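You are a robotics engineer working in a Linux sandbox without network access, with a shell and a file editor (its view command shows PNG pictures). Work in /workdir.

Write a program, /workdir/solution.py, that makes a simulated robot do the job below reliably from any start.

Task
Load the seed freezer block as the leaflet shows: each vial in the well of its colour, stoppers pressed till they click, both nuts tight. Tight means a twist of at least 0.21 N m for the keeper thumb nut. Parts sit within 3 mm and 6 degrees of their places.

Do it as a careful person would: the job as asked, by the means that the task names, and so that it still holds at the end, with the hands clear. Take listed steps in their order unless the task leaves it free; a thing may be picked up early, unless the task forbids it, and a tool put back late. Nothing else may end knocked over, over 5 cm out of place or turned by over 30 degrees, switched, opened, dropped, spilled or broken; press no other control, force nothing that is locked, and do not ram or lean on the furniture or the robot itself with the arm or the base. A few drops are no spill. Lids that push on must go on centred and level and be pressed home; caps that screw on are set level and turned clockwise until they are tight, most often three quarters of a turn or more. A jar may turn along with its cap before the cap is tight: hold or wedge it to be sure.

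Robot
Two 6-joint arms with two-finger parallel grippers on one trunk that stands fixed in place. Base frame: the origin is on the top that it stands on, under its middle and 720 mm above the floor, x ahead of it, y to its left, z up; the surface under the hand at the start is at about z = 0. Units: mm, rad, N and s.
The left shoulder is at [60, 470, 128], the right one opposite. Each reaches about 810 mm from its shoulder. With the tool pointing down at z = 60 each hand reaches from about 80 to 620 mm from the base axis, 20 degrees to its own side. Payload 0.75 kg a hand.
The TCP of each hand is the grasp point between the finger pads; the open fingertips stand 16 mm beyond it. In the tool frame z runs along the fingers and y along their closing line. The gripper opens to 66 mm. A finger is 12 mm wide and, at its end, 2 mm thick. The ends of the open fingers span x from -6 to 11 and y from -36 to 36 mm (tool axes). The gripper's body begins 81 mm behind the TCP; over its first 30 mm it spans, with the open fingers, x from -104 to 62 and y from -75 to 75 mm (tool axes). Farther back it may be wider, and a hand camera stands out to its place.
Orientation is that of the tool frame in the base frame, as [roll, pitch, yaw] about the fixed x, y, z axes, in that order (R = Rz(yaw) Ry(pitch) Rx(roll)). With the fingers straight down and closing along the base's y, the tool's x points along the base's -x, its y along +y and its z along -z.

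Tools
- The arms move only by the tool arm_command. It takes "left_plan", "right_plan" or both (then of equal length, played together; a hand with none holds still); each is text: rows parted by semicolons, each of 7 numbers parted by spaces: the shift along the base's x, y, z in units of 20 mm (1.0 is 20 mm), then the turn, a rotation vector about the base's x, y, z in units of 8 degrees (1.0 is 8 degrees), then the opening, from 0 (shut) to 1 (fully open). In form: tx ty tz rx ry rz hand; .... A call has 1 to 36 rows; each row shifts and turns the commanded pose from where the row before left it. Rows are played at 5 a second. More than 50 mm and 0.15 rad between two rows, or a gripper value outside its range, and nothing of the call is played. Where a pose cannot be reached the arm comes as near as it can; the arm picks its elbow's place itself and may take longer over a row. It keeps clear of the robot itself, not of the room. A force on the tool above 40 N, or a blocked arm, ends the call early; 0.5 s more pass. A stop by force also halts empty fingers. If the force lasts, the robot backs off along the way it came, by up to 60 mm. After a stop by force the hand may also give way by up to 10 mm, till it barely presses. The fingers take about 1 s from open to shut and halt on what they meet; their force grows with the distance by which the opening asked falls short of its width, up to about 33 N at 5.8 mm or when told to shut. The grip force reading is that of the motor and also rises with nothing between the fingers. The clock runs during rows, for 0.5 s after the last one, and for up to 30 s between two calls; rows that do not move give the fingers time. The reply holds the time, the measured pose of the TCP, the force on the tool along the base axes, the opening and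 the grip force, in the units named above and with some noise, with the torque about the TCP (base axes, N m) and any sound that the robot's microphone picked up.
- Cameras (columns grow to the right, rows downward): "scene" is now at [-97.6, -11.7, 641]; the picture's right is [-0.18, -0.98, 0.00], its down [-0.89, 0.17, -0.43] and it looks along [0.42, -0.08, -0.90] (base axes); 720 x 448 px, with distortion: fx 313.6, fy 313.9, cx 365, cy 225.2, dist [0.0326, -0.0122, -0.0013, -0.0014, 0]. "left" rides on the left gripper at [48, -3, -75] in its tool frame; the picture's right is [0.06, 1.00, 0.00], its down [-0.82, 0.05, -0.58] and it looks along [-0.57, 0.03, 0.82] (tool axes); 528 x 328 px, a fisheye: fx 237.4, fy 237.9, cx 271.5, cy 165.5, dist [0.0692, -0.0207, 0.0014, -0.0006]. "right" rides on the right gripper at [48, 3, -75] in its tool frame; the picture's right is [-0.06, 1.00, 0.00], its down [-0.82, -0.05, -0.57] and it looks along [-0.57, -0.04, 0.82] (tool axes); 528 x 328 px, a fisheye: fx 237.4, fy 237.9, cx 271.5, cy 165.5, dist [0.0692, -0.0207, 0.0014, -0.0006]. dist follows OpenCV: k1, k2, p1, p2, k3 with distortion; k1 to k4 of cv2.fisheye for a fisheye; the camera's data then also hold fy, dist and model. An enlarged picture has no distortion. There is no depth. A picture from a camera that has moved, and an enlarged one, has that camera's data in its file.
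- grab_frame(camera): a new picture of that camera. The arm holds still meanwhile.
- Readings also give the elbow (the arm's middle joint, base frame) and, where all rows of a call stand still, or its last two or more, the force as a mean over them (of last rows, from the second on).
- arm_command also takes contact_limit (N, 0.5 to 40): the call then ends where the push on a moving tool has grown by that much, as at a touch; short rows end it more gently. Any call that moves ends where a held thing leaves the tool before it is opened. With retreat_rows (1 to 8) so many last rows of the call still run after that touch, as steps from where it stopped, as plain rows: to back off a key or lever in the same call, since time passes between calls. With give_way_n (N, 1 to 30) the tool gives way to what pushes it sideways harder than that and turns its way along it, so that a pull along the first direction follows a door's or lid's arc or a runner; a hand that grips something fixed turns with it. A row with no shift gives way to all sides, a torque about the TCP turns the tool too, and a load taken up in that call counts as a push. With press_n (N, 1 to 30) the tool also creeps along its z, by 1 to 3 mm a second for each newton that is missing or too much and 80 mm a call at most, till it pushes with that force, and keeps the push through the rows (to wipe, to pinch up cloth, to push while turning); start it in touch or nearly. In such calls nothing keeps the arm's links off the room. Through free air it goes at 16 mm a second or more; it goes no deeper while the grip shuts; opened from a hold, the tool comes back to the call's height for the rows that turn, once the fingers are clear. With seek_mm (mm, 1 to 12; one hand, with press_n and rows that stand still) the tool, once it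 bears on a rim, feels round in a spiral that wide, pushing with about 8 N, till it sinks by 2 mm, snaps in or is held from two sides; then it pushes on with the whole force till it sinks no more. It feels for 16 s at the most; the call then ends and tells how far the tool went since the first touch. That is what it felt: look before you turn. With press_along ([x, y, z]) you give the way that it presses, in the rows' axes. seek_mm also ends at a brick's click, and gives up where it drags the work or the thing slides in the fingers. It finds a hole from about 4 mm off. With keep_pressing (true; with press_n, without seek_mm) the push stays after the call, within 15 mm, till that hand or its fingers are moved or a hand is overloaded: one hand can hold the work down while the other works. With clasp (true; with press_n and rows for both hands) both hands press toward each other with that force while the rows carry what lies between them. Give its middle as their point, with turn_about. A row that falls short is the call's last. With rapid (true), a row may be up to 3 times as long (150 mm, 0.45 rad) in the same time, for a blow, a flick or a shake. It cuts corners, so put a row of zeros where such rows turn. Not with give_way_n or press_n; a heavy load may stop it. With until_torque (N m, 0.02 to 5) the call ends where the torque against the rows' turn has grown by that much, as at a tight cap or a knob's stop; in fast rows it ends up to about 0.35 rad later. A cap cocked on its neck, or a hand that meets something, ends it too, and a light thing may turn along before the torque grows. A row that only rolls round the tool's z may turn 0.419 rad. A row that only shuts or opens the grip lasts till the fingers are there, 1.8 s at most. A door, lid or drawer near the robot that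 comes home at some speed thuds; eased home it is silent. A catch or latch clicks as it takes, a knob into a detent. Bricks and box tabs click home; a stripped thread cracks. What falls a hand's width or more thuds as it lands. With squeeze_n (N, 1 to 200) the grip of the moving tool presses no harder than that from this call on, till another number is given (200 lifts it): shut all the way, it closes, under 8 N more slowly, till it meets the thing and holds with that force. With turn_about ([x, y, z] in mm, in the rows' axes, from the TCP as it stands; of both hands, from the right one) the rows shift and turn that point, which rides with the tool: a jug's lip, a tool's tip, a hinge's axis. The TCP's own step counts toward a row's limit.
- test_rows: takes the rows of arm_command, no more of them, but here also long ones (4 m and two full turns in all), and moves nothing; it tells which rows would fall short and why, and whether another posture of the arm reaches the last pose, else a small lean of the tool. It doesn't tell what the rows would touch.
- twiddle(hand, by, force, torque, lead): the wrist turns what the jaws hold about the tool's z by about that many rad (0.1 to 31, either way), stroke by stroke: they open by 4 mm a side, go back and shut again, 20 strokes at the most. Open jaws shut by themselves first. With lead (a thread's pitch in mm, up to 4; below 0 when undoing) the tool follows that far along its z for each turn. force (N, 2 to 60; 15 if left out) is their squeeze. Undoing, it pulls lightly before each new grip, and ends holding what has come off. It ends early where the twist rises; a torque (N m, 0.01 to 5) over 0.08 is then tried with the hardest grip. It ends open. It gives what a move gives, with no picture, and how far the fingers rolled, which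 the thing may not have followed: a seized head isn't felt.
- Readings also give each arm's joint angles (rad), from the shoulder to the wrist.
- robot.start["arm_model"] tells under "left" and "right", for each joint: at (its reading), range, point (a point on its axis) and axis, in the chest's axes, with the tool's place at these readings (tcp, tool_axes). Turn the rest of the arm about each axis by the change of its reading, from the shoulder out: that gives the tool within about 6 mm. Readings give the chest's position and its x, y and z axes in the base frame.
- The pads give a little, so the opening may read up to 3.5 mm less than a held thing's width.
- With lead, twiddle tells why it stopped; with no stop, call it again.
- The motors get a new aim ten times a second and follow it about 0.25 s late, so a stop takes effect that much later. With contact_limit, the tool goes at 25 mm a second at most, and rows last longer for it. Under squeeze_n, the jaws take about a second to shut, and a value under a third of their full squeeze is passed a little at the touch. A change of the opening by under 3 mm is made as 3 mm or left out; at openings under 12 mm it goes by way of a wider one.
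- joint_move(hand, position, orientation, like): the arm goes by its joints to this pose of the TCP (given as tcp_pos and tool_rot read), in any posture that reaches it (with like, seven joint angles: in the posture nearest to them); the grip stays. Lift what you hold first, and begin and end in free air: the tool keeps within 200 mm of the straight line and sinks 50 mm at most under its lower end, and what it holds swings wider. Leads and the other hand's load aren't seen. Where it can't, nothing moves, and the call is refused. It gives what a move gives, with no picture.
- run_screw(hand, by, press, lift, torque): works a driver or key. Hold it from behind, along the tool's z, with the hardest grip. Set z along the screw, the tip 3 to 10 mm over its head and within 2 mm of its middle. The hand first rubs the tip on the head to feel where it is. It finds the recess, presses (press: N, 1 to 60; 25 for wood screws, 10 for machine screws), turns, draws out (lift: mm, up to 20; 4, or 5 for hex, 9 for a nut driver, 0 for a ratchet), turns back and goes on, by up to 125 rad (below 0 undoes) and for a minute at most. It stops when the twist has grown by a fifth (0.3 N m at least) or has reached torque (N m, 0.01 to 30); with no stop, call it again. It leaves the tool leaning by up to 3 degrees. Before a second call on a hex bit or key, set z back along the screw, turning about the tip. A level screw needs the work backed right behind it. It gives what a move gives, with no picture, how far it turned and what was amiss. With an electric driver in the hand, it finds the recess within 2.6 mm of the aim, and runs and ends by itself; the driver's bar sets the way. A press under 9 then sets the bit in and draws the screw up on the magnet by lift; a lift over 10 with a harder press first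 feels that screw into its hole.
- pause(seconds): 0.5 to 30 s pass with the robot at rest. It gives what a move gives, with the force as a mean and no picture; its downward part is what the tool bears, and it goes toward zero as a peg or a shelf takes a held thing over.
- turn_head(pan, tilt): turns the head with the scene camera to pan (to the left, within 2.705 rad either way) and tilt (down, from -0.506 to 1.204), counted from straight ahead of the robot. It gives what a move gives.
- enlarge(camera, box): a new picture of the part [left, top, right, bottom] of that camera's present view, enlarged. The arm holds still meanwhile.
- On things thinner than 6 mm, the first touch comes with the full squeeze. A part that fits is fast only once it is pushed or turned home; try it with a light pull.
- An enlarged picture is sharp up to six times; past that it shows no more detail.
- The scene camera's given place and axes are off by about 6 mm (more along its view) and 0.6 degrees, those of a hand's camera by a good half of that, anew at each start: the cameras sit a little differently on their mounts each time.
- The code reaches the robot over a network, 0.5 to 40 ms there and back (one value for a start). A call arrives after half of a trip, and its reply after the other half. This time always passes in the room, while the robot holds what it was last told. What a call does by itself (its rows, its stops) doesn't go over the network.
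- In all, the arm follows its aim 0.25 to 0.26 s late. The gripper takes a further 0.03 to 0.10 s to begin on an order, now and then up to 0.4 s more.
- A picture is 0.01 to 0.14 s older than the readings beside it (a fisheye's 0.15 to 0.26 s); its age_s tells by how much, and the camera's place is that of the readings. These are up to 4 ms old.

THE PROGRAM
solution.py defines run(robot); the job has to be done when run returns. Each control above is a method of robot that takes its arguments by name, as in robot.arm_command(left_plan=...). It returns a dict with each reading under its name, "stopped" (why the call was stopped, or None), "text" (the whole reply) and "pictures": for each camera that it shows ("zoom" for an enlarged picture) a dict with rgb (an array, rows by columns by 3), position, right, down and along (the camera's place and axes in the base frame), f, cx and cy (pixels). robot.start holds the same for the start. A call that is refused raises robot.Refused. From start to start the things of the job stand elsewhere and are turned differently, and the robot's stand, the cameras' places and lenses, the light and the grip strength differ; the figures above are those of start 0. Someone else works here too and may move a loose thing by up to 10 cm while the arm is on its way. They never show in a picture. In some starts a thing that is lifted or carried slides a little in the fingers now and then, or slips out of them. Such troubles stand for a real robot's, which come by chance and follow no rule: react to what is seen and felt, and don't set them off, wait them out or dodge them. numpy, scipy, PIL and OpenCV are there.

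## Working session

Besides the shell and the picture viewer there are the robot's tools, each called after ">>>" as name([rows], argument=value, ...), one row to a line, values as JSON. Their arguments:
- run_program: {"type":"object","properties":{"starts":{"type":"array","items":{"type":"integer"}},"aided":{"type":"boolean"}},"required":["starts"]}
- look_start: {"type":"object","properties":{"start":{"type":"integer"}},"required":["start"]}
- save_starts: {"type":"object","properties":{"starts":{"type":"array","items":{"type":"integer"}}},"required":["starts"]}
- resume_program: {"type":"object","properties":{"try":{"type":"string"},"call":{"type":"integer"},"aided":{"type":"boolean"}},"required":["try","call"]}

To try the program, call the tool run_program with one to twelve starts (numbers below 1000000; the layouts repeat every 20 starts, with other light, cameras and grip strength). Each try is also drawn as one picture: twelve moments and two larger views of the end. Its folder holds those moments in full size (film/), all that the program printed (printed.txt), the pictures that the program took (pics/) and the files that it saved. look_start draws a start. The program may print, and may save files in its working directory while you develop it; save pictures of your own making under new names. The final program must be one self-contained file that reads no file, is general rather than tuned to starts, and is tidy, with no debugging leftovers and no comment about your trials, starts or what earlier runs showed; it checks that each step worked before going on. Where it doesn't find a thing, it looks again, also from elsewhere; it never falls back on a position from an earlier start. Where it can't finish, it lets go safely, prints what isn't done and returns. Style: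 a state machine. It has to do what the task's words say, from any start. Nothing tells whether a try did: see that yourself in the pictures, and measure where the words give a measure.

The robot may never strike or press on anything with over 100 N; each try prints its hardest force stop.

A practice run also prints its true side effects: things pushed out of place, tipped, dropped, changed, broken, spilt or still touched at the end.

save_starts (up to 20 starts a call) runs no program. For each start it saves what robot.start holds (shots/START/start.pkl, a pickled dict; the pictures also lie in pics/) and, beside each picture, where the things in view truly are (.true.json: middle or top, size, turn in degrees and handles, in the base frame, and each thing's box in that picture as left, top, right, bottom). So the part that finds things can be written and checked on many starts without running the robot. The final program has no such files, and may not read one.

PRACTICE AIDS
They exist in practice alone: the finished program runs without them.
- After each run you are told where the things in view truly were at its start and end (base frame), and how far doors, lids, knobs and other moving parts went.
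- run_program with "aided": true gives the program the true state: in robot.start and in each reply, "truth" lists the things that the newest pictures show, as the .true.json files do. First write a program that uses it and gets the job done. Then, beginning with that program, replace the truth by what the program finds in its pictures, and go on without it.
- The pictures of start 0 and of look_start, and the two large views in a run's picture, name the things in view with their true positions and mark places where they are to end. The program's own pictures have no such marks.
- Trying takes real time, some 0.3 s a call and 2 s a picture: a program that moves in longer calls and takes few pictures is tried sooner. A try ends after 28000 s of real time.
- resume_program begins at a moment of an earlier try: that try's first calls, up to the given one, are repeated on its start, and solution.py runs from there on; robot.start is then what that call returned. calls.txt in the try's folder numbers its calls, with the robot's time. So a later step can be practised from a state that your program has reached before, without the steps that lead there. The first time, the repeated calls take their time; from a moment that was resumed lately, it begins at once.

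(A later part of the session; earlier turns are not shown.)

```bash
cd /workdir && cat src/20_view.py src/25_head.py src/30_edges.py src/45_calib.py
```

```text
# ---------------------------------------------------------------- pictures

def camera_pose(picture):
    axes = np.column_stack([picture["right"], picture["down"], picture["along"]])
    u, _, v = np.linalg.svd(axes)
    return pose(picture["position"], u @ v)


def lens_pixels(picture, local):
    """Where points, given in a camera's axes, lie in its whole (not enlarged) picture."""
    x, y, z = np.moveaxis(np.asarray(local, float), -1, 0)
    k, side = picture["dist"], np.hypot(x, y) + 1e-9
    if picture["model"] == "fisheye":
        angle = np.arctan2(side, z)
        scale = angle * (1 + k[0] * angle ** 2 + k[1] * angle ** 4) / side
    else:
        slope = np.minimum(side / np.maximum(z, 1e-3), 1.6)
        scale = slope * (1 + k[0] * slope ** 2 + k[1] * slope ** 4) / side
    return np.stack([picture["cx"] + picture["f"] * scale * x, picture["cy"] + picture["fy"] * scale * y], -1)


def box_around(picture, local, margin=4):
    """The part of a camera's picture that holds some points, for an enlargement."""
    pixels = lens_pixels(picture, local)
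    size = np.array(picture["rgb"].shape[1::-1])
    low = np.clip(pixels.min(0) - margin, 0, size - 60)
    high = np.clip(pixels.max(0) + margin, low + 60, size)
    return [int(v) for v in (*low, *high)]


def sample(image, pixels):
    shape = pixels.shape[:-1]
    if not pixels.size:
        return np.zeros(shape + image.shape[2:], image.dtype)
    grid = pixels.reshape(-1, shape[-1], 2).astype(np.float32)
    values = cv2.remap(image, grid[..., 0], grid[..., 1], cv2.INTER_LINEAR, borderMode=cv2.BORDER_REPLICATE)
    return values.reshape(shape + image.shape[2:])


def chroma(rgb):
    """Colour without brightness: the logarithms of red and of blue against green."""
    logs = np.log(np.asarray(rgb, np.float32) + 8)
    return np.stack([logs[..., 0] - logs[..., 1], logs[..., 2] - logs[..., 1]], -1)


class View:
    """An enlarged picture, which has no distortion, and the pose of its camera."""

    def __init__(self, picture, camera):
        self.rgb = cv2.GaussianBlur(picture["rgb"].astype(np.float32), (0, 0), 0.8)
        self.f, self.centre = picture["f"], np.array([picture["cx"], picture["cy"]]) - 0.5
        self.size = np.array(self.rgb.shape[1::-1])
        self.camera = camera
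        self.covered = np.zeros(self.rgb.shape[:2], np.uint8)

    @property
    def eye(self):
        return self.camera[:3, 3]

    def local(self, points):
        return (np.asarray(points, float) - self.eye) @ self.camera[:3, :3]

    def pixels(self, points):
        local = self.local(points)
        return self.centre + self.f * local[..., :2] / np.maximum(local[..., 2:], 1.0)

    def inside(self, pixels, margin=3):
        return ((pixels > margin) & (pixels < self.size - 1 - margin)).all(-1)

    def colours(self, points):
        return sample(self.rgb, self.pixels(points))

    def outline(self, hulls, grow=0):
        """A mask of convex bodies, each given by points of its hull."""
        mask = np.zeros_like(self.covered)
        for hull in hulls:
            if (self.local(hull)[:, 2] > 3).all():
                pixels = np.clip(self.pixels(hull), -20000, 20000)
                cv2.fillConvexPoly(mask, cv2.convexHull(pixels.round().astype(np.int32)), 1)
        return cv2.dilate(mask, np.ones((2 * grow + 1,) * 2, np.uint8)) if grow else mask

    def look_up(self, image, points, outside):
        """The values of an image of the picture's size at some points."""
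        pixels = self.pixels(points)
        column, row = np.moveaxis(np.clip(pixels.round(), 0, self.size - 1).astype(np.int32), -1, 0)
        return np.where(self.inside(pixels), image[row, column], outside)

    def shows(self, points):
        return self.look_up(self.covered, points, 1) == 0


class HandView(View):
    """A view from between the fingers, past some solids."""

    RAY = np.cumsum(np.linspace(2.5, 8, 26))[:, None, None]

    def __init__(self, picture, camera, tool, width, solids):
        super().__init__(picture, camera)
        self.tool, self.width, self.solids = tool, width, [solid for solid in solids if not solid.clear]
        self.covered = self.outline([carry(tool, hull) for hull in finger_hulls(width)], 3)

    def shows(self, points):
        between = np.abs(carry(inverse(self.tool), points)[:, 1]) < self.width / 2 + 2.5
        free = distance_to(self.solids, points + self.RAY * unit(self.eye - points), 2).min(0) > 1
        return free & np.where(between, self.inside(self.pixels(points)), super().shows(points))


def mosaic(whole, tiles):
    """One picture from enlarged parts of a whole one, each brought to the exposure of the whole."""
    f = min(tile["f"] for tile in tiles)
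    corners = np.vstack([(np.outer((0, 1), tile["rgb"].shape[1::-1]) - [tile["cx"], tile["cy"]]) * f / tile["f"]
                         for tile in tiles])
    low = corners.min(0)
    width, height = (corners.max(0) - low).astype(int)
    rgb = np.zeros((height, width, 3), np.float32)
    for tile in tiles:
        centre, scale = np.array([tile["cx"], tile["cy"]]), f / tile["f"]
        rows, columns = np.mgrid[:tile["rgb"].shape[0]:6, :tile["rgb"].shape[1]:6]
        rays = np.stack([columns - centre[0], rows - centre[1], np.full(rows.shape, tile["f"])], -1)
        ratios = (sample(whole["rgb"], lens_pixels(whole, rays)) + 1.0) / (tile["rgb"][rows, columns] + 1.0)
        placing = np.column_stack([scale * np.eye(2), scale * (0.5 - centre) - low - 0.5])
        cv2.warpAffine((tile["rgb"] * np.median(ratios, (0, 1))).astype(np.float32), placing, (width, height), rgb,
                       borderMode=cv2.BORDER_TRANSPARENT)
    return dict(tiles[0], rgb=rgb, f=f, cx=-low[0], cy=-low[1])


def survey_picture(robot, pan):
    """A sharp picture of the table from the scene camera."""
    robot.turn_head(pan=pan, tilt=1.0)
    whole = robot.grab_frame(camera="scene")["pictures"]["scene"]
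    boxes = [[left, top, left + 200, top + 125] for top in (60, 178, 296) for left in (75, 265, 455)]
    return mosaic(whole, [robot.enlarge(camera="scene", box=box)["pictures"]["zoom"] for box in boxes])


# ---------------------------------------------------------------- fitting outlines to pictures
#
# An outline is an array of edge points, one a row: place (3), direction along the edge (3)
# and the colour step to expect across it (3, all zero where any step will do). The step is
# counted from the right of the edge's direction to its left, as the camera sees it.

DARKER = -unit(np.ones(3))


def edges(points, tangents, step=(0, 0, 0)):
    points = np.asarray(points, float)
    return np.hstack([points, np.broadcast_to(tangents, points.shape), np.broadcast_to(step, points.shape)])


def circle_points(radius, z, count=48, centre=(0, 0)):
    angles = np.linspace(0, 2 * np.pi, count, endpoint=False)
    return np.column_stack([centre[0] + radius * np.cos(angles), centre[1] + radius * np.sin(angles),
                            np.full(count, float(z))])


def circle_edges(radius, z, count=48, centre=(0, 0), step=(0, 0, 0)):
    """A level circle; the step leads from its outside to its inside."""
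    return edges(circle_points(radius, z, count, centre), np.cross(UP, circle_points(1, 0, count)), step)


def straight_edges(start, end, count, step=(0, 0, 0)):
    start, end = np.asarray(start, float), np.asarray(end, float)
    return edges(start + np.linspace(0.06, 0.94, count)[:, None] * (end - start), unit(end - start), step)


def near_arc(radius, z, eye, step=(0, 0, 0), count=64):
    """The part of a cylinder's girth that faces the eye."""
    arc = circle_edges(radius, z, count, step=step)
    return arc[arc[:, :2] @ eye[:2] > radius * (radius + 0.12 * np.linalg.norm(eye[:2]))]


def far_arc(radius, z, eye, count):
    arc = circle_edges(radius, z, count)
    return arc[arc[:, :2] @ eye[:2] < radius ** 2]


def flanks(radius, low, high, eye, count, step=(0, 0, 0)):
    """The two sides of a cylinder as the eye sees them; the step leads into the cylinder."""
    spread = np.arccos(min(1.0, radius / (np.linalg.norm(eye[:2]) + 1e-9)))
    bearing = np.arctan2(eye[1], eye[0])
    right, left = (radius * np.array([np.cos(bearing + s), np.sin(bearing + s)]) for s in (spread, -spread))
    return np.vstack([straight_edges([*right, low], [*right, high], count, step),
                      straight_edges([*left, high], [*left, low], count, step)])


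def colour_step(name):
    """The direction in which the colour changes from something grey to a printed colour."""
    if name not in TINTS:
        return np.zeros(3)
    colour = np.exp([TINTS[name][0], 0, TINTS[name][1]])
    return unit(colour - colour.mean())


def rings_outline(eye):
    return np.vstack([circle_edges(RING_RADIUS, BLOCK_TOP, 48, centre, colour_step(name))
                      for name, centre in WELLS.items()])


def placed(rows, where):
    return np.hstack([carry(where, rows[:, :3]), rows[:, 3:6] @ where[:3, :3].T, rows[:, 6:]])


def bevel_edges(radius, z, eye, count):
    """The part of a 45 degree bevel's lower rim that the eye sees."""
    rim = circle_edges(radius, z, count)
    return rim[(unit(eye - rim[:, :3]) * (rim[:, :3] * [1, 1, 0] / radius + UP)).sum(1) > 0.1]


def stud_outline(eye):
    """The threaded end of a stud, and its shoulder as it shows through the plate."""
    bevel = bevel_edges(2.7, STUD_TOP - 0.8, eye, 32)
    sides = int(3 + 30 * np.linalg.norm(unit(eye - STUD_TOP * UP)[:2]))
    return np.vstack([circle_edges(2, STUD_TOP, 32), bevel[bevel[:, :2] @ eye[:2] < 0],
                      flanks(2.95, NUT_SEATED + 0.5, STUD_TOP - 1.5, eye, sides),
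                      near_arc(5.6, STUD_SHOULDER, eye, count=40)])


def block_outline(eye):
    studs = [placed(stud_outline(eye - (*stud, 0))[::3], flat_pose(*stud)) for stud in STUDS]
    return np.vstack([rings_outline(eye), box_outline(BLOCK_HALF, 0.7, BLOCK_TOP, eye, 4.0, bevel=1.0), *studs])


def vial_outline(colour, eye):
    (low, high), step = LABEL_SPAN, colour_step(colour)
    sides = int(2 + 24 * np.linalg.norm(unit(eye - 36 * UP)[:2]))
    return np.vstack([near_arc(12.1, low, eye, step), near_arc(12.1, high, eye, -step),
                      flanks(12.1, low, high, eye, sides, step), far_arc(12.1, high, eye, count=32),
                      far_arc(12, VIAL_HEIGHT, eye, count=48)])


def cartridge_outline(eye):
    top = HEIGHTS["cartridge"]
    return np.vstack([near_arc(12, 0.5, eye), circle_edges(12, top - 1, 48), flanks(12, 2, top - 2, eye, 28)])


def stopper_outline(eye):
    (plug, _, _), (radius, low, high) = SHAPES["stopper"]

    def off_axis(rows, z):
        """Where the rays through some edge points pass at a height."""
        rays = (eye - rows[:, :3]) / (eye[2] - rows[:, 2:3])
        return np.linalg.norm((rows[:, :3] + (z - rows[:, 2:3]) * rays)[:, :2], axis=1)

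    tip, rim = near_arc(plug, 2, eye), near_arc(radius, low, eye, count=96)
    return np.vstack([circle_edges(radius - 1.1, high, 64), bevel_edges(radius, high - 1, eye, 64),
                      flanks(radius, low, high - 1, eye, 5),
                      rim[off_axis(rim, 2) > plug], tip[off_axis(tip, low) > radius]])


def nut_outline(eye):
    radius, low, high = SHAPES["nut"][1]
    return np.vstack([circle_edges(radius - 0.2, high, 72), near_arc(radius, low, eye, count=72),
                      circle_edges(3.5, high, 28, step=DARKER), flanks(radius, low, high, eye, 5)])


def box_corners(half, z):
    return np.array([[half[0], half[1], z], [-half[0], half[1], z], [-half[0], -half[1], z], [half[0], -half[1], z]])


def box_hull(half, low, high):
    return np.vstack([box_corners(half, low), box_corners(half, high)])


def box_outline(half, low, high, eye, spacing, step=(0, 0, 0), bevel=0.0):
    """The silhouette's level edges of a box seen from above; the step leads into the box."""
    top, parts = box_corners(half, high), []
    for start, end in zip(top, np.roll(top, -1, 0)):
        along = unit(end - start)
        outward = np.cross(along, UP)
        behind = outward @ (start - eye)
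        shift = (low - high) * UP if behind < 0 else -bevel * (UP if behind < eye[2] - high else outward)
        count = max(18, int(np.linalg.norm(end - start) / spacing))
        parts.append(straight_edges(start + shift + bevel * along, end + shift - bevel * along, count, step))
    return np.vstack(parts)


def plate_outline(eye):
    handle = box_outline(HANDLE_HALF, PLATE_THICKNESS, HEIGHTS["plate"], eye, 2.0, DARKER, 1.5)
    holes = [circle_edges(3.5, PLATE_THICKNESS, 16, centre) for centre in STUDS]
    return np.vstack([box_outline(PLATE_HALF, PLATE_THICKNESS, PLATE_THICKNESS, eye, 4.0), handle, *holes])


def rack_outline(eye):
    return box_outline(RACK_HALF, 0, RACK_TOP, eye, 4.0, unit(np.array([1, 0.4, 0])))


def leaflet_outline(eye):
    left, right = np.outer((1, -1), (0, LEAFLET_HALF[0], 0))
    slope, paper = about(1, LEAFLET_LEAN) @ (60 * UP), unit(np.array([1, 0.7, 0.7]))
    return np.vstack([straight_edges(left, right, 80, paper), straight_edges(right, right + slope, 16, paper),
                      straight_edges(left + slope, left, 16, paper)])


OUTLINES = {"rack": rack_outline, "leaflet": leaflet_outline, "plate": plate_outline,
            "cartridge": cartridge_outline, "stopper": stopper_outline, "nut": nut_outline,
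            **{f"{colour} vial": partial(vial_outline, colour) for colour in COLOURS}}


@dataclass
class Fit:
    """The pose of a body as a picture shows it."""
    pose: np.ndarray
    information: np.ndarray     # of a small pose in the body's axes, from the picture alone
    share: float = 0.0          # of the edge points in sight, those that were found
    count: int = 0
    merit: float = 0.0          # grows with the number of edges, their clearness and their nearness to the outline


def outline_in_view(view, outline, where):
    """An outline's points at a pose: the rows, their pixels and the normals (to the left) there."""
    rows = outline(carry(inverse(where), view.eye))
    pixels = view.pixels(carry(where, rows[:, :3]))
    along = unit(view.pixels(carry(where, rows[:, :3] + 0.1 * rows[:, 3:6])) - pixels)
    return rows, pixels, np.column_stack([along[:, 1], -along[:, 0]])


def step_strength(before, after, expected):
    """How strongly the colour changes, against the brightness, and in the expected way if given."""
    change = (after - before) / (0.5 * (before + after).mean(-1, keepdims=True) + 25)
    signed = (change * expected).sum(-1)
    return np.where(np.abs(expected).sum(-1) > 0, 1.3 * signed, np.linalg.norm(change, axis=-1))


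def search_outline(view, outline, where, shifts, blur):
    """The best of some shifts (base axes) of a body, by the edges under its outline."""
    rows, pixels, normals = outline_in_view(view, outline, where)
    keep = slice(None, None, max(1, len(rows) // 120))
    rows, normals, points = rows[keep], normals[keep], carry(where, rows[keep, :3])
    pixels = view.pixels(points + shifts[:, None])
    image = cv2.GaussianBlur(view.rgb, (0, 0), max(0.5, 0.6 * blur))
    gap = max(1.5, blur) * normals
    strength = step_strength(sample(image, pixels - gap), sample(image, pixels + gap), rows[:, 6:])
    shown = view.shows(points) & view.inside(pixels)
    scores = (np.clip(strength, -0.05, 0.3) * shown).sum(1) / (shown.sum(1) + 0.15 * len(rows))
    return shifted(where, shifts[scores.argmax()])


def find_edges(view, pixels, normals, expected, reach):
    """For each edge point, how far along its normal the picture has an edge, and how clear it is."""
    offsets = np.arange(-np.ceil(reach) - 2, np.ceil(reach) + 2.1, 0.5)
    spots = pixels[:, None] + offsets[:, None] * normals[:, None]
    along = 1.2 * normals[:, None, ::-1] * [1, -1]
    profile = sum(sample(view.rgb, spots + k * along) for k in (-1, 0, 1)) / 3
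    level = profile.mean(-1, keepdims=True).mean(1, keepdims=True) + 25
    change = (profile[:, 4:] - profile[:, :-4]) / level
    strength = np.where(np.abs(expected).sum(-1)[:, None] > 0, 1.3 * (change * expected[:, None]).sum(-1),
                        np.linalg.norm(change, axis=-1))
    offsets = offsets[2:-2]
    peak = (strength[:, 1:-1] >= strength[:, :-2]) & (strength[:, 1:-1] > strength[:, 2:])
    merit = np.sqrt(np.maximum(strength[:, 1:-1], 0)) * peak * np.exp(-0.5 * (offsets[1:-1] / reach) ** 2)
    best, every = merit.argmax(1) + 1, np.arange(len(pixels))
    left, top, right = (strength[every, best + k] for k in (-1, 0, 1))
    finer = np.clip(0.5 * (left - right) / np.minimum(left - 2 * top + right, -1e-6), -0.5, 0.5)
    return offsets[best] + 0.5 * finer, top * peak[every, best - 1]


def fit_outline(view, outline, where, expected, spread, reach, faintest=0.035):
    """Refines a body's pose. The spread is the uncertainty of the expected pose (shift and turn, body axes)."""
    prior = np.diag(1 / np.asarray(spread, float) ** 2)
    for span in np.maximum(reach * np.array([1, 0.7, 0.45, 0.3, 0.2, 0, 0]), 1.5):
        rows, pixels, normals = outline_in_view(view, outline, where)
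        shown = view.shows(carry(where, rows[:, :3]))
        if shown.sum() < 12:
            return Fit(where, np.zeros((6, 6)))
        rows, pixels, normals = rows[shown], pixels[shown], normals[shown]
        offsets, strength = find_edges(view, pixels, normals, rows[:, 6:], span)
        nudges = small_pose(np.diag([0.1, 0.1, 0.1, 1e-3, 1e-3, 1e-3]))
        moved = view.pixels(carry(where @ nudges, rows[:, :3])) - pixels
        slopes = (moved * normals).sum(-1).T / [0.1, 0.1, 0.1, 1e-3, 1e-3, 1e-3]
        noise = max(0.5, 0.3 * span)
        away, change = pose_vector(inverse(expected) @ where), np.zeros(6)
        for _ in range(5):
            misses = offsets - slopes @ change
            weights = (strength > faintest) / (1 + (misses / noise) ** 2) / (2.5 * noise) ** 2
            information = slopes.T @ (weights[:, None] * slopes)
            change = np.linalg.solve(information + prior, slopes.T @ (weights * offsets) - prior @ away)
        where = where @ small_pose(change)
    misses /= max(1.0, 0.35 * view.f / np.linalg.norm(where[:3, 3] - view.eye))
    found = (strength > faintest) & (np.abs(misses) < 1)
    merit = (np.sqrt(np.minimum(strength[found], 0.4)) / (1 + misses[found] ** 2)).sum()
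    return Fit(where, information, found.mean(), int(found.sum()), merit)


def shift_grid(reach, step, axes):
    """A round grid of shifts in the plane of two directions."""
    ticks = np.arange(-np.floor(reach / step), np.floor(reach / step) + 1) * step
    grid = np.stack(np.meshgrid(ticks, ticks), -1).reshape(-1, 2)
    return grid[np.linalg.norm(grid, axis=1) <= reach] @ np.asarray(axes, float)


def locate(view, outline, where, reach, spread, axes=np.eye(3)[:2]):
    """Finds a body up to reach from where it is expected, and fits it there."""
    scale = view.f / np.linalg.norm(where[:3, 3] - view.eye)
    step = max(0.7, reach / 14)
    rough = search_outline(view, outline, where, shift_grid(reach, step, axes), 0.8 * step * scale)
    return fit_outline(view, outline, rough, where, spread, max(3.0, 1.6 * step * scale))


def best_fit(view, outline, where, reach, spread, axes=np.eye(3)[:2], variants=(pose(),)):
    """Fits a body where it is expected, unless a search around there, or around variants of that pose, does better."""
    fits = [fit_outline(view, outline, where, where, spread, span) for span in (2, 6)]
    fits += [locate(view, outline, where @ variant, reach, spread, axes) for variant in variants]
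    surprises = [np.linalg.norm(pose_vector(inverse(where) @ fit.pose) / spread) for fit in fits]
    best = fits[np.argmax([fit.merit * fit.share for fit in fits] / (1 + 0.1 * np.minimum(surprises, 3)))]
    return fit_outline(view, outline, best.pose, best.pose, spread, 2)


class Calibration:
    """Fits the arms' errors, the scene camera's pose and the block's pose to all views of the rings."""

    SCENE_SPREAD = np.array([5.0, 5.0, 7.0, 0.009, 0.009, 0.009])
    SLOP = np.diag(np.array([0.35, 0.35, 0.35, 0.002, 0.002, 0.002]) ** 2)

    def __init__(self, arms):
        self.arms = list(arms)
        self.scene_error = np.zeros(6)
        self.block_places = []      # x, y and yaw; one more whenever the block turns out to have moved
        self.sightings = {source: [] for source in (*self.arms, "scene")}

    @property
    def block(self):
        return flat_pose(*self.block_places[-1])

    def new_block_place(self, where):
        self.block_places.append(np.array([where[0, 3], where[1, 3], yaw_of(where)]))

    def add(self, source, told, view, fit):
        """A sighting of the block. Told are an arm's motor angles, or the scene camera's given pose."""
        spread = np.linalg.inv(fit.information + 1e-4 * np.eye(6)) + self.SLOP
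        self.sightings[source].append((told, inverse(view.camera) @ fit.pose, len(self.block_places) - 1,
                                       np.linalg.inv(np.linalg.cholesky(spread))))

    def misses(self, source, errors, places):
        if not self.sightings[source]:
            return np.zeros((0, 6))
        told, seen, place, whiten = (np.array(column) for column in zip(*self.sightings[source]))
        cameras = told @ small_pose(errors) if source == "scene" else source.true_camera(told, errors)
        x, y, yaw = places[place].T
        blocks = pose(np.column_stack([x, y, 0 * x]), about(2, yaw))
        return (whiten @ pose_vector(inverse(blocks) @ cameras @ seen)[..., None])[..., 0]

    def solve(self):
        sources = [*self.arms, "scene"]
        values = np.concatenate([*(arm.errors for arm in self.arms), self.scene_error, *self.block_places])
        usual = np.concatenate([*(arm.USUAL for arm in self.arms), np.zeros(6), *self.block_places])
        spread = np.concatenate([*(arm.SPREAD for arm in self.arms), self.SCENE_SPREAD,
                                 np.tile([200.0, 200.0, 2.0], len(self.block_places))])

        def all_misses(v):
            *errors, places = np.split(v, [18, 36, 42])
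            return np.vstack([self.misses(s, e, places.reshape(-1, 3)) for s, e in zip(sources, errors)])

        for _ in range(3):
            misses = all_misses(values)
            weights = np.repeat(1 / np.sqrt(1 + (misses ** 2).sum(1) / 30), 6)
            slopes = np.column_stack([(all_misses(values + 1e-3 * step) - misses).ravel() / 1e-3 * weights
                                      for step in np.diag(spread)])
            gradient = slopes.T @ (misses.ravel() * weights) + (values - usual) / spread
            values = values - spread * np.linalg.solve(slopes.T @ slopes + np.eye(len(values)), gradient)
        self.arms[0].errors, self.arms[1].errors, self.scene_error, places = np.split(values, [18, 36, 42])
        self.block_places = list(places.reshape(-1, 3))
```

```bash
cd /workdir && cat src/55_scan.py
```

```text
# ---------------------------------------------------------------- finding things

SHADES = {name: code for code, name in enumerate(["other", "hidden", "table", "wood", "grey", "white", *TINTS])}
GRID_STEP = 3.0
GRID = np.stack(np.meshgrid(np.arange(-90, 780, GRID_STEP), np.arange(-660, 660, GRID_STEP), [0.0], indexing="ij"),
                -1)[:, :, 0]


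def shade_table():
    """The shade of each colour, for chromas from -2 to 2 in steps of 0.02."""
    tones = np.stack(np.meshgrid(*[np.linspace(-2, 2, 201)] * 2, indexing="ij"), -1) - GREY
    table = np.zeros(tones.shape[:2], np.uint8)
    for name, tint in {"table": chroma(TABLE_COLOUR), "wood": WOOD, **TINTS}.items():
        size, way = np.linalg.norm(tint - GREY), unit(tint - GREY)
        along, across = tones @ way, np.abs(tones @ [-way[1], way[0]])
        table[(along > 0.55 * size) & (along < 1.55 * size) & (across < 0.07 + 0.15 * along)] = SHADES[name]
    table[np.linalg.norm(tones - [0.03, -0.02], axis=-1) < 0.15] = SHADES["grey"]
    return table


SHADE_TABLE = shade_table()


def shades_of(view):
    """Sorts a picture's pixels by colour, with the table as the measure of the light."""
    few = view.rgb[::5, ::5]
    red, blue = np.moveaxis(chroma(few), -1, 0)
    teal = (red > -0.5) & (red < -0.12) & (np.abs(blue + 0.1) < 0.18) & (view.covered[::5, ::5] == 0)
    gains = TABLE_COLOUR / np.median(few[teal], 0) if teal.mean() > 0.02 else 1.0
    rgb = view.rgb * np.float32(gains)
    red, blue = np.moveaxis(np.clip(np.round(chroma(rgb) / 0.02) + 100, 0, 200).astype(np.uint8), -1, 0)
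    shades = SHADE_TABLE[red, blue]
    shades[rgb.max(-1) < 0.3 * TABLE_COLOUR[1]] = SHADES["grey"]
    shades[(shades == SHADES["grey"]) & (rgb[..., 1] > 1.2 * TABLE_COLOUR[1])] = SHADES["white"]
    shades[view.covered > 0] = SHADES["hidden"]
    return shades


def border_probes(values, half, gap):
    """Probes that ask for a map's values just inside a rectangle's border and for none just outside."""
    spots = np.array([(x, y) for x in (-1, -0.5, 0, 0.5, 1) for y in (-1, 1)] + [(-1, 0), (1, 0)])
    outward, rest = np.trunc(spots), 1 - values
    return ([(values, spot * half - gap * way) for spot, way in zip(spots, outward)]
            + [(rest, spot * half + gap * way) for spot, way in zip(spots, outward)])


def kind_of_cap(view, part):
    """Tells a nut from a stopper by the dark hole in its top."""
    hole, face = (view.colours(carry(part.pose, circle_points(radius, HEIGHTS[part.kind], 8))).mean(-1)
                  for radius in (1.2, 7))
    return "nut" if np.median(hole) < 0.62 * np.median(face) else "stopper"


class Scan:
    """Searches a wide picture for things: by their colours first, then by their outlines."""

    def __init__(self, view, world, centre=(0, 0), reach=2000):
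        self.view, self.world, self.centre, self.reach = view, world, np.asarray(centre[:2]), reach
        middle = (self.centre - GRID[0, 0, :2]) / GRID_STEP
        self.window = tuple(slice(max(0, int(m - reach / GRID_STEP)), int(m + reach / GRID_STEP) + 1) for m in middle)
        self.grid = GRID[self.window]
        self.shades = shades_of(view)
        self.toward = unit((view.eye - self.grid) * [1, 1, 0])

    def shade_at(self, points):
        return self.view.look_up(self.shades, points, SHADES["hidden"])

    def layer(self, name, z):
        """A map of where a shade is seen, if it lies at some height."""
        return (self.shade_at(self.grid + z * UP) == SHADES[name]).astype(np.float32)

    def girdle(self, radius, angles, heights):
        """For each place on the grid, the shades on a cylinder there; the angle 0 faces the camera."""
        return np.array([self.shade_at(self.grid + radius * self.toward @ about(2, angle) + z * UP)
                         for angle in angles for z in heights])

    def peaks(self, score, least, most):
        """The places of the highest peaks of a map."""
        score = ndimage.uniform_filter(score.astype(np.float32), 3)
        places = []
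        while len(places) < most and score.max() > least:
            places.append(self.grid[np.unravel_index(score.argmax(), score.shape)])
            score[np.linalg.norm(self.grid - places[-1], axis=-1) < 18] = 0
        return places

    def best_placing(self, probes, yaws):
        """The flat pose at which probes, each a map and a point of the body, have their highest mean."""
        best, pad, (rows, columns) = (-np.inf, None), 80, self.grid.shape[:2]
        maps = {id(values): np.pad(values.astype(np.float32), pad) for values, _ in probes}
        for yaw in yaws:
            total = 0
            for values, point in probes:
                row, column = pad + np.round(about(2, yaw)[:2, :2] @ point / GRID_STEP).astype(int)
                total = total + maps[id(values)][row:row + rows, column:column + columns]
            if total.max() > best[0] * len(probes):
                place = self.grid[np.unravel_index(total.argmax(), total.shape)]
                best = total.max() / len(probes), flat_pose(*place[:2], yaw)
        return best

    def hide(self, solids):
        mask = self.view.outline(hulls_of(solids), 2)
        self.view.covered |= mask
        self.shades[mask > 0] = SHADES["hidden"]

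    def hide_block(self):
        self.hide(self.world.solids(without=["rack", "leaflet", *self.world.loose]))

    def bare(self, part):
        """Whether the table shows where a part should be."""
        points = part.middle + circle_points(5, 0.25 * HEIGHTS[part.kind], 8)
        searched = np.abs(part.middle[:2] - self.centre).max() < self.reach - 15
        return searched and np.mean(self.shade_at(points) == SHADES["table"]) > 0.8

    def fit(self, name, where, reach, turning=0.001):
        return locate(self.view, OUTLINES[name], where, reach, [8, 8, 0.5, 0.002, 0.002, turning])

    def fit_long(self, name, where, degrees):
        """Fits a thing that may also be turned by so many degrees."""
        yaws = np.radians(np.arange(-degrees, degrees + 1, 3))
        return max((self.fit(name, where @ flat_pose(0, 0, yaw), 12, 0.1) for yaw in yaws), key=lambda fit: fit.count)

    # the things that stay

    def table(self):
        """A map of the table's top, short of its edges."""
        patches, _ = ndimage.label(ndimage.binary_opening(self.layer("table", 0), iterations=2))
        sizes = np.bincount(patches.ravel())[patches]
        cells = np.argwhere((patches > 0) & (sizes > 400))[:, ::-1].astype(np.int32)
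        if not len(cells):
            raise Trouble("the table isn't to be seen")
        top = cv2.fillConvexPoly(np.zeros(patches.shape, np.uint8), cv2.convexHull(cells), 1)
        return ndimage.binary_erosion(top, iterations=5)

    def block(self):
        level = self.shade_at(self.grid + BLOCK_TOP * UP)
        radii = GRID_STEP * np.hypot(*np.mgrid[-7:8, -7:8])
        ring = ((radii > 12.5) & (radii < 20.5)).astype(np.float32)
        probes = [(cv2.filter2D((level == SHADES[name]).astype(np.float32), -1, ring / ring.sum()), WELLS[name])
                  for name in TINTS]
        score, where = self.best_placing(probes, np.radians(np.arange(0, 360, 3)))
        return where if score > 0.15 else None

    def rack(self):
        wood = ndimage.uniform_filter(self.layer("wood", RACK_TOP), 3)
        score, where = self.best_placing(border_probes(wood, RACK_HALF, 5), np.radians(np.arange(0, 180, 2)))
        return self.fit_long("rack", where, 6).pose if score > 0.7 else None

    def leaflet(self):
        self.hide_block()
        paper = ndimage.uniform_filter(self.layer("white", 0) + self.layer("grey", 0), 3)
        table, half = 1 - paper, LEAFLET_HALF[0]
        foot = np.linspace(-0.95, 0.95, 12) * half
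        probes = ([(paper, (7, y)) for y in foot] + [(table, (-7, y)) for y in foot]
                  + [(values, (x, side * (half + out))) for x in (15, 30) for side in (-1, 1)
                     for values, out in ((paper, -9), (table, 15))])
        score, where = self.best_placing(probes, np.radians(np.arange(-40, 41, 1.5)))
        return self.fit_long("leaflet", where, 6).pose if score > 0.72 else None

    # the loose parts

    def floor(self, place):
        """The height at which a part stands at a place."""
        rack = self.world.places.get("rack")
        return RACK_FLOOR * bool(rack is not None and solids_of("rack", rack)[0].distance(place + 5 * UP) < 0)

    def vials(self, free):
        labels = self.girdle(12, np.linspace(-0.9, 0.9, 5), (26, 34, 42, 50))
        beside = self.girdle(24, (-1.9, -1.4, 1.4, 1.9), (30, 46))
        for colour in TINTS:
            score = (labels == SHADES[colour]).mean(0) - (beside == SHADES[colour]).mean(0)
            for place in self.peaks(score * free, 0.35, 5):
                fit = self.fit(f"{colour} vial", pose(place + self.floor(place) * UP), 8)
                if fit.share > 0.5:
                    yield Part("vial", fit.pose, colour)
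                    break

    def cartridges(self, free):
        side = np.isin(self.girdle(12, (-0.7, 0, 0.7), (6, 16, 62)), [SHADES["white"], SHADES["grey"]]).mean(0)
        top = (self.girdle(7, np.arange(6) * np.pi / 3, [HEIGHTS["cartridge"]]) == SHADES["white"]).mean(0)
        beside = (self.girdle(24, (-1.6, 1.6), (30, 50, 68)) == SHADES["white"]).mean(0)
        fits = [self.fit("cartridge", pose(place + self.floor(place) * UP), 8)
                for place in self.peaks((side * top - 0.3 * beside) * free, 0.45, 10)]
        best = max(fits, key=lambda fit: fit.count, default=None)
        if best and best.share > 0.6:
            yield Part("cartridge", best.pose)

    def plates(self, free):
        light = self.view.colours(self.grid + 19 * UP).mean(-1)
        dark = (light < 0.8 * ndimage.uniform_filter(light, 21)) * self.layer("grey", 19) * free
        dark = ndimage.uniform_filter(dark, 3)
        rest = (1 - dark) * free
        probes = ([(dark, (x, 0)) for x in np.linspace(-28, 28, 8)]
                  + [(rest, (x, y)) for x in (-20, 0, 20) for y in (-24, 24)] + [(rest, (x, 0)) for x in (-52, 52)])
        score, where = self.best_placing(probes, np.radians(np.arange(0, 180, 6)))
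        if score > 0.8:
            fit = self.fit_long("plate", where, 18)
            if fit.share > 0.5:
                yield Part("plate", fit.pose)

    def caps(self, free):
        """Stoppers and nuts."""
        angles = np.arange(8) * np.pi / 4
        top = self.girdle(8, angles, [17])
        score = (top == SHADES["grey"]).sum(0) / np.maximum((top != SHADES["hidden"]).sum(0), 5)
        score -= 0.6 * (self.girdle(24, angles, [12]) == SHADES["grey"]).mean(0)
        for place in self.peaks(score * free, 0.55, 20):
            fit = self.fit("nut", pose(place), 6)
            kind = kind_of_cap(self.view, Part("nut", fit.pose))
            if kind == "stopper":
                fit = self.fit(kind, pose(place), 6)
            if fit.share > 0.6 and fit.count > 40:
                yield Part(kind, fit.pose)

    def parts(self):
        """All loose parts in sight. Each hides what lies behind it from the searches that follow."""
        fixed = self.world.solids(without=["rack", *self.world.loose])
        free = self.world.table[self.window] & (distance_to(fixed, self.grid + 3 * UP) > 8)
        self.hide_block()
        found = []
        for search in (self.vials, self.plates, self.cartridges, self.caps):
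            for part in search(free):
                if all(apart(part.pose, other.pose) > 20 for other in found):
                    found.append(part)
                    self.hide(part.solids())
                    free = free & (distance_to(part.solids(), self.grid + 3 * UP) > 8)
        return found
```

```bash
cd /workdir && cat dev/trace.py dev/hooks.py; ls runs/046_start112 | head -20; sed -n 1,60p runs/046_start112/dbg.txt | cut -c1-170
```

```text
# ---- tracing of the state machine (development only)
STATES="get_ready calibrate search choose sight_studs approach grasp carry set_down insert press tug turn_nut regrip tighten release check recover give_up finish".split()
import traceback as _tb
_KEEP=[True]
def _truth(name,near):
    L=[t for t in (_SPY[0].truth or []) if name in t['name']]
    if not L: return None
    t=min(L,key=lambda t:np.linalg.norm(np.array(t['centre'][:2])-near[:2])); return np.array(t['centre']),t['yaw'],t['tilt']
def _small(view):
    ok,b=cv2.imencode('.jpg',np.clip(view.rgb,0,255).astype(np.uint8),[1,93]); return b
def keep(name,view,**k):
    if hasattr(view,'tool'): k.update(tool=view.tool,width=view.width,solids=[dict(s.__dict__) for s in view.solids])
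    _pickle.dump(dict(f=view.f,centre=view.centre,camera=view.camera,jpg=_small(view),covered=cv2.imencode('.png',view.covered)[1],**k),open('v_%04d_%s.pkl'%(_SPY[0].n,name),'wb'))
_LAST={}
def _wrap(cls,name,after):
    f=getattr(cls,name)
    def g(s,*a,**k):
        _LAST.pop('fit',None); pre=_LAST['pre']=dict(held=getattr(s,'held',None))
        try: r=f(s,*a,**k)
        except Trouble: after(s,'TROUBLE',pre,*a,**k); raise
        after(s,r,pre,*a,**k); return r
    setattr(cls,name,g)
_bf=best_fit
def best_fit(view,outline,guesses,*a,**k):
    f=_bf(view,outline,guesses,*a,**k); _LAST['fit']=(view,f,guesses); return f
def _a_find(s,r,pre,part,reach,rises=0):
    v,f,where=_LAST['fit']; t=_truth(part.kind,f.pose[:3,3])
    dbg('  find',part.name,'off',pv(inverse(where)@f.pose)[[0,1,2,5]],'at',f.pose[:3,3],'%.2f'%f.share,f.count,'' if t is None else 'truth %s %s'%(t[0],t[2]),'NONE' if r is None else '')
    keep('find',v,where=where,fit=f.pose,kind=part.name)
def _a_load(s,r,pre):
    if 'fit' not in _LAST: return
    v,f,where=_LAST['fit']; H=inverse(s.tool())@f.pose
    dbg('  load',s.part.kind,'chg',pv(inverse(pre['held'])@H)[:5],'grip pt',carry(H,GRIPS[s.part.kind].height*UP),'lean %.1f'%np.degrees(lean_of(f.pose)),'z %.1f'%f.pose[2,3],'%.2f'%f.share,f.count,'w',s.read('grip_width'))
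    keep('load',v,where=where,fit=f.pose,kind=s.part.name)
def _a_block(s,r,pre,outline,reach,spread):
    v,f,where=_LAST['fit']; dbg('  block',s.side,reach,pv(inverse(s.world.block)@f.pose),'%.2f'%f.share,f.count)
    keep('block',v,where=where,fit=f.pose,kind='rings' if outline is rings_outline else 'block')
def _a_stud(s,r,pre,stud):
    if 'fit' not in _LAST: return
    v,f,where=_LAST['fit']; dbg('  stud',pv(inverse(where)@f.pose)[:3],'%.2f'%f.share,f.count); keep('stud',v,where=where,fit=f.pose,kind='stud')
_wrap(Hand,'find_stud',_a_stud)
def _a_settle(s,r,pre,goal,sideways=0,upright=0,point=(0,0,0),tries=0): dbg('  settled',carry(s.tool(),point)-carry(goal,point),'q',s.motors())
def _a_press(s,r,pre,tool,force): dbg('  press',force,'F',s.read('wrist_force'),'at',(s.load() if s.part else s.tool())[:3,3],s.sounds)
_wrap(Hand,'find',_a_find); _wrap(Hand,'sight_load',_a_load); _wrap(Hand,'sight_block',_a_block); _wrap(Hand,'settle',_a_settle); _wrap(Hand,'press',_a_press)
_fl=Hand.follow
def _follow(s,tools,push=None,**k):
    r=_fl(s,tools,push,**k)
    if push is not None: dbg('  push',np.array(push)[2],len(tools),'miss',s.tool()[:3,3]-tools[-1][:3,3],'load',s.load()[:3,3] if s.part else '','F',s.read('wrist_force'),'tq %.2f q6 %.2f'%(s.motor_torques()[5],s.motors()[5]),s.sounds)
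    return r
Hand.follow=_follow
_up=World.update
def _update(w,scan):
    old=list(w.loose); was={id(p):p.pose for p in old}; _up(w,scan); out=[]
    for p in w.loose:
        if id(p) in was and apart(was[id(p)],p.pose)<4: continue
        t=_truth(p.kind,p.middle)
        out.append('%s%s%s%s'%(p.name,p.middle[:2].round(),' d%.0f'%apart(was[id(p)],p.pose) if id(p) in was else ' NEW','' if t is None else ' e%.0f'%np.linalg.norm(t[0][:2]-p.middle[:2])))
    gone=['%s%s'%(o.name,o.middle[:2].round()) for o in old if o not in w.loose]
    dbg('  scan',len(old),'->',len(w.loose),'; '.join(out) if old else {k:sum(p.kind==k for p in w.loose) for k in HEIGHTS},'GONE' if gone else '',*gone)
    keep('scan',scan.view,marks=[carry(p.pose,part_points(p.kind)) for p in w.loose],world=(w.places,[(p.kind,p.pose,p.colour) for p in old],[(p.kind,p.pose,p.colour) for p in w.seated]),window=scan.window)
World.update=_update
def _state(name):
    f=getattr(Job,name)
    def g(s,*a):
        if not a:
            s.state=name
            if name in('choose','recover','regrip','insert','grasp'): checkpoint(name,s)
            dbg('==',name,s.steps[0].words if s.steps else '','t=%.0f'%_SPY[0].t,'cpu %.0f'%_time.process_time(),'real %.0f'%(_time.time()-_T0))
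            if globals().get('_STOP') and _STOP(s,name): raise SystemExit
        try: r=f(s,*a)
        except Trouble as e: dbg('TROUBLE',e); raise
        if name=='choose' and r in('approach','sight_studs'): p=s.plan; dbg('  plan',p.hand.side,'%.1f'%p.cost,'tilt %.2f'%np.arctan2(p.grip[0,2],-p.grip[2,2]),p.part.middle,'' if p.spot is None else 'SPOT %s'%p.spot[:2,3])
        return r
    setattr(Job,name,g)
import inspect as _inspect, re as _re
for _n in STATES: 
    if hasattr(Job,_n): _state(_n)
_T0=_time.time()
def run(robot):
    robot=Spy(robot)
    try:
        if _STATE:
            job=restore(); st=job.state
            _first=Job.get_ready; Job.get_ready=lambda s:(setattr(Job,'get_ready',_first),st)[1]
            job.run()
        else: Job(robot).run()
    except SystemExit: pass
    except Exception: dbg(_tb.format_exc()); print(_tb.format_exc()[-600:])
    save_log(robot)
# ---- development only
import pickle as _pickle, time as _time, base64 as _b64, zlib as _zlib, io as _io
np.set_printoptions(precision=2, suppress=True, linewidth=170)
_LOG=[]; _SPY=[None]; _STATE=None
def dbg(*a):
    with open('dbg.txt','a') as f: print('[%d]'%(_SPY[0].n if _SPY[0] else 0),*a,file=f)
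class Spy:
    def __init__(s,r): s._r=r; s.start=r.start; s.Refused=r.Refused; s.n=0; s.truth=r.start.get('truth'); s.t=0; _SPY[0]=s
    def __getattr__(s,name):
        fn=getattr(s._r,name)
        def call(**k):
            r=fn(**k); s.n+=1
            if r.get('truth'): s.truth=r['truth']
            s.t=r.get('t',s.t)
            _LOG.append((s.n,name,k,{a:v for a,v in r.items() if a!='pictures'}))
            if r.get('stopped'): dbg('STOPPED',name,r['stopped'])
            return r
        return call
class _P(_pickle.Pickler):
    def persistent_id(s,o):
        if isinstance(o,Spy): return 'robot'
        if isinstance(o,type) and o.__name__ in globals() and globals()[o.__name__] is o and o.__module__==Spy.__module__: return 'class '+o.__name__
    def reducer_override(s,o):
        if type(o).__module__==Spy.__module__ and not isinstance(o,(type,Spy)) and hasattr(o,'__dict__') and not callable(o): return (_new,(type(o).__name__,),o.__dict__)
        return NotImplemented
def _new(name): return object.__new__(globals()[name])
class _P(_pickle.Pickler):
    def persistent_id(s,o):
        if isinstance(o,Spy): return 'robot'
        if o is _new: return 'new'
        if isinstance(o,np.ndarray) and o.ndim==3 and o.size>100000: return ('img',o.shape)
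    def reducer_override(s,o):
        if type(o).__name__ in globals() and globals()[type(o).__name__] is type(o) and type(o).__module__==Spy.__module__: return (_new,(type(o).__name__,),o.__dict__)
        return NotImplemented
class _U(_pickle.Unpickler):
    def persistent_load(s,i): return _SPY[0] if i=='robot' else _new if i=='new' else np.zeros(i[1],np.uint8)
def checkpoint(name,obj):
    with open('ck_%s_%d.pkl'%(name,_SPY[0].n),'wb') as f: _P(f).dump((_SPY[0].n,obj))
def restore():
    n,obj=_U(_io.BytesIO(_zlib.decompress(_b64.b64decode(_STATE)))).load(); _SPY[0].n=n; return obj
def save_log(r):
    _pickle.dump(_LOG,open('calls.pkl','wb')); _pickle.dump(r.start,open('start.pkl','wb'))
def pv(T): return pose_vector(T)*[1,1,1,57.3,57.3,57.3]
def lean_of(m): return np.arccos(np.clip(m[2,2],-1,1))
calls.pkl
calls.txt
ck_choose_103.pkl
ck_choose_130.pkl
ck_choose_161.pkl
ck_choose_191.pkl
ck_choose_222.pkl
ck_choose_252.pkl
ck_choose_281.pkl
ck_choose_307.pkl
ck_choose_341.pkl
ck_choose_372.pkl
ck_choose_401.pkl
ck_choose_433.pkl
ck_choose_464.pkl
ck_choose_49.pkl
ck_choose_502.pkl
ck_choose_536.pkl
ck_choose_656.pkl
ck_choose_673.pkl
[0] == get_ready the purple vial t=0 cpu 0 real 0
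[13]   scan 0 -> 18 {'plate': 1, 'vial': 7, 'cartridge': 1, 'stopper': 7, 'nut': 2} 
[13] == calibrate the purple vial t=10 cpu 4 real 23
[15]   block left 40 [ 7.51  6.74 -5.8   0.29  0.61 -0.44] 0.99 345
[17]   block left 40 [-3.47  0.84  0.08  0.01 -0.07  0.03] 0.97 371
[19]   block left 40 [ 0.17  0.07 -0.11  0.09 -0.16 -0.07] 1.00 359
[21]   block left 15 [-0.12 -2.4  -0.22 -0.17 -0.36 -0.15] 1.00 343
[23]   block left 15 [ 0.87  0.13  0.13  0.06 -0.05 -0.03] 1.00 384
[25]   block left 15 [-0.3  -0.06 -0.6   0.3   0.06 -0.03] 1.00 300
[27]   block left 15 [ 0.   -0.21  0.04  0.36 -0.04 -0.04] 1.00 384
[29]   block left 15 [ 0.14 -0.43  0.16  0.27 -0.1  -0.05] 1.00 384
[34]   block right 40 [-2.8  -2.95  3.46 -0.63  1.32  1.06] 1.00 301
[36]   block right 40 [-0.37  0.11 -0.11 -0.08  0.27 -0.07] 1.00 384
[38]   block right 40 [-0.51  0.07  0.2  -0.06  0.44 -0.15] 1.00 360
[40]   block right 15 [ 0.38  0.13 -0.35 -0.07  0.03 -0.03] 1.00 383
[42]   block right 15 [-0.54 -0.4   0.2  -0.34  0.27 -0.11] 1.00 325
[44]   block right 15 [-1.   -0.9  -0.24 -0.34  0.42 -0.15] 0.99 382
[46]   block right 15 [-0.17  0.8  -0.53 -0.16  0.22  0.1 ] 1.00 307
[48]   block right 15 [ 0.62 -0.65 -0.35 -0.45 -0.17  0.08] 0.99 288
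[49]   scan 0 -> 18 {'plate': 1, 'vial': 7, 'cartridge': 1, 'stopper': 7, 'nut': 2} 
[49] == choose the purple vial t=91 cpu 12 real 100
[49]   plan right 1.8 tilt 0.42 [ 250.92 -129.15   30.93] 
[49] == approach the purple vial t=91 cpu 13 real 101
[51]   scan 18 -> 18  
[51] == grasp the purple vial t=98 cpu 13 real 106
[53]   find purple vial off [ 0.02  0.46 -0.6   0.  ] at [ 251.32 -128.84   -0.75] 0.99 124  
[55]   settled [ 0.46  0.35 -0.69] q [1.06 0.26 2.   0.02 0.45 0.  ]
[56]   find purple vial off [-0.29  0.2   0.16  0.  ] at [ 251.03 -128.65   -0.59] 0.96 130  
[59]   load vial chg [ 0.03 -0.08  0.13  0.07 -0.26] grip pt [ 2.57 -0.14  4.78] lean 0.5 z 121.9 0.85 115 w 22.5
[59] == carry the purple vial t=107 cpu 13 real 116
[61]   load vial chg [-0.   -0.02 -0.03  0.02  0.02] grip pt [ 2.57 -0.18  4.81] lean 0.3 z 126.0 0.86 117 w 22.5
[61] == insert the purple vial t=110 cpu 14 real 121
[63]   block right 4 [0.   0.13 0.14 0.01 0.12 0.12] 0.99 290
[64]   load vial chg [ 0.04 -0.06 -0.   -0.13 -0.03] grip pt [ 2.56 -0.13  4.82] lean 0.5 z 46.3 0.84 114 w 22.5
[66]   settled [-0.21 -0.06 -1.46] q [0.97 0.91 0.83 0.01 0.98 0.02]
[67]   push -0.5 2 miss [ 0.4  -0.65 -3.25] load [408.    40.04  24.54] F [0.1, 2.4, 4.4] tq -0.01 q6 0.02 
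[68]   push -1.5 6 miss [0.47 0.85 0.56] load [408.07  41.59   9.84] F [9.1, 11.6, 13.6] tq -0.00 q6 0.03 
[69]   push 0.0 1 miss [-0.09  0.    0.11] load [408.05  41.53   9.95] F [7.1, 8.9, 10.4] tq -0.05 q6 0.03 
[70]   load vial chg [ 0.16  0.01  0.01  0.03 -0.15] grip pt [ 2.53 -0.15  4.83] lean 0.1 z 10.0 0.80 109 w 22.5
[70] == release the purple vial t=118 cpu 14 real 133
[72] == check the purple vial t=122 cpu 14 real 135
[73]   find purple vial off [-0.55  0.68 -0.1   0.  ] at [408.43  41.3    9.9 ] 0.88 113  
[73] == choose the orange vial t=122 cpu 14 real 136
[75]   plan left 1.8 tilt 0.30 [455.17 221.82  30.95] 
[75] == approach the orange vial t=130 cpu 15 real 141
[77]   scan 17 -> 17  
[77] == grasp the orange vial t=134 cpu 15 real 144
[79]   find orange vial off [ 0.08 -0.18 -0.99 -0.  ] at [456.53 222.    -1.16] 0.94 114  
[80]   settled [0.14 0.4  1.04] q [-0.56  0.51  1.58  0.03  0.75 -0.05]
[81]   find orange vial off [0.11 0.05 0.34 0.  ] at [456.64 222.04  -0.81] 0.94 122  
[84]   load vial chg [ 0.11 -0.51  0.23 -0.83 -0.11] grip pt [1.94 0.16 5.92] lean 0.9 z 120.8 0.82 107 w 22.5
[84] == carry the orange vial t=141 cpu 16 real 153
[86]   load vial chg [ 0.05  0.06  0.01  0.08 -0.08] grip pt [1.95 0.15 5.91] lean 0.3 z 128.0 0.85 110 w 22.5
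[86] == insert the orange vial t=144 cpu 16 real 157
[88]   block left 4 [ 0.07 -0.46 -0.2   0.01 -0.16 -0.18] 0.97 335
[89]   load vial chg [ 0.08 -0.03 -0.07 -0.05 -0.04] grip pt [1.93 0.16 5.98] lean 0.2 z 42.7 0.80 104 w 22.5
[94]   settled [ 0.18 -0.19 -0.28] q [-0.94  0.86  0.88  0.    1.11  0.08]
[95]   push -0.5 3 miss [-0.7   0.37  1.02] load [401.94  -4.63  28.26] F [5.5, -6.0, 1.3] tq -0.05 q6 0.08 
[96]   push -1.5 2 miss [-0.5  -0.43  1.43] load [402.11  -5.56  27.17] F [-5.7, 8.1, 1.4] tq -0.01 q6 0.08 
[97]   push -3.5 1 miss [ 0.31  0.56 -2.08] load [403.    -4.22  23.16] F [1.4, -2.0, 5.4] tq 0.03 q6 0.08 
```

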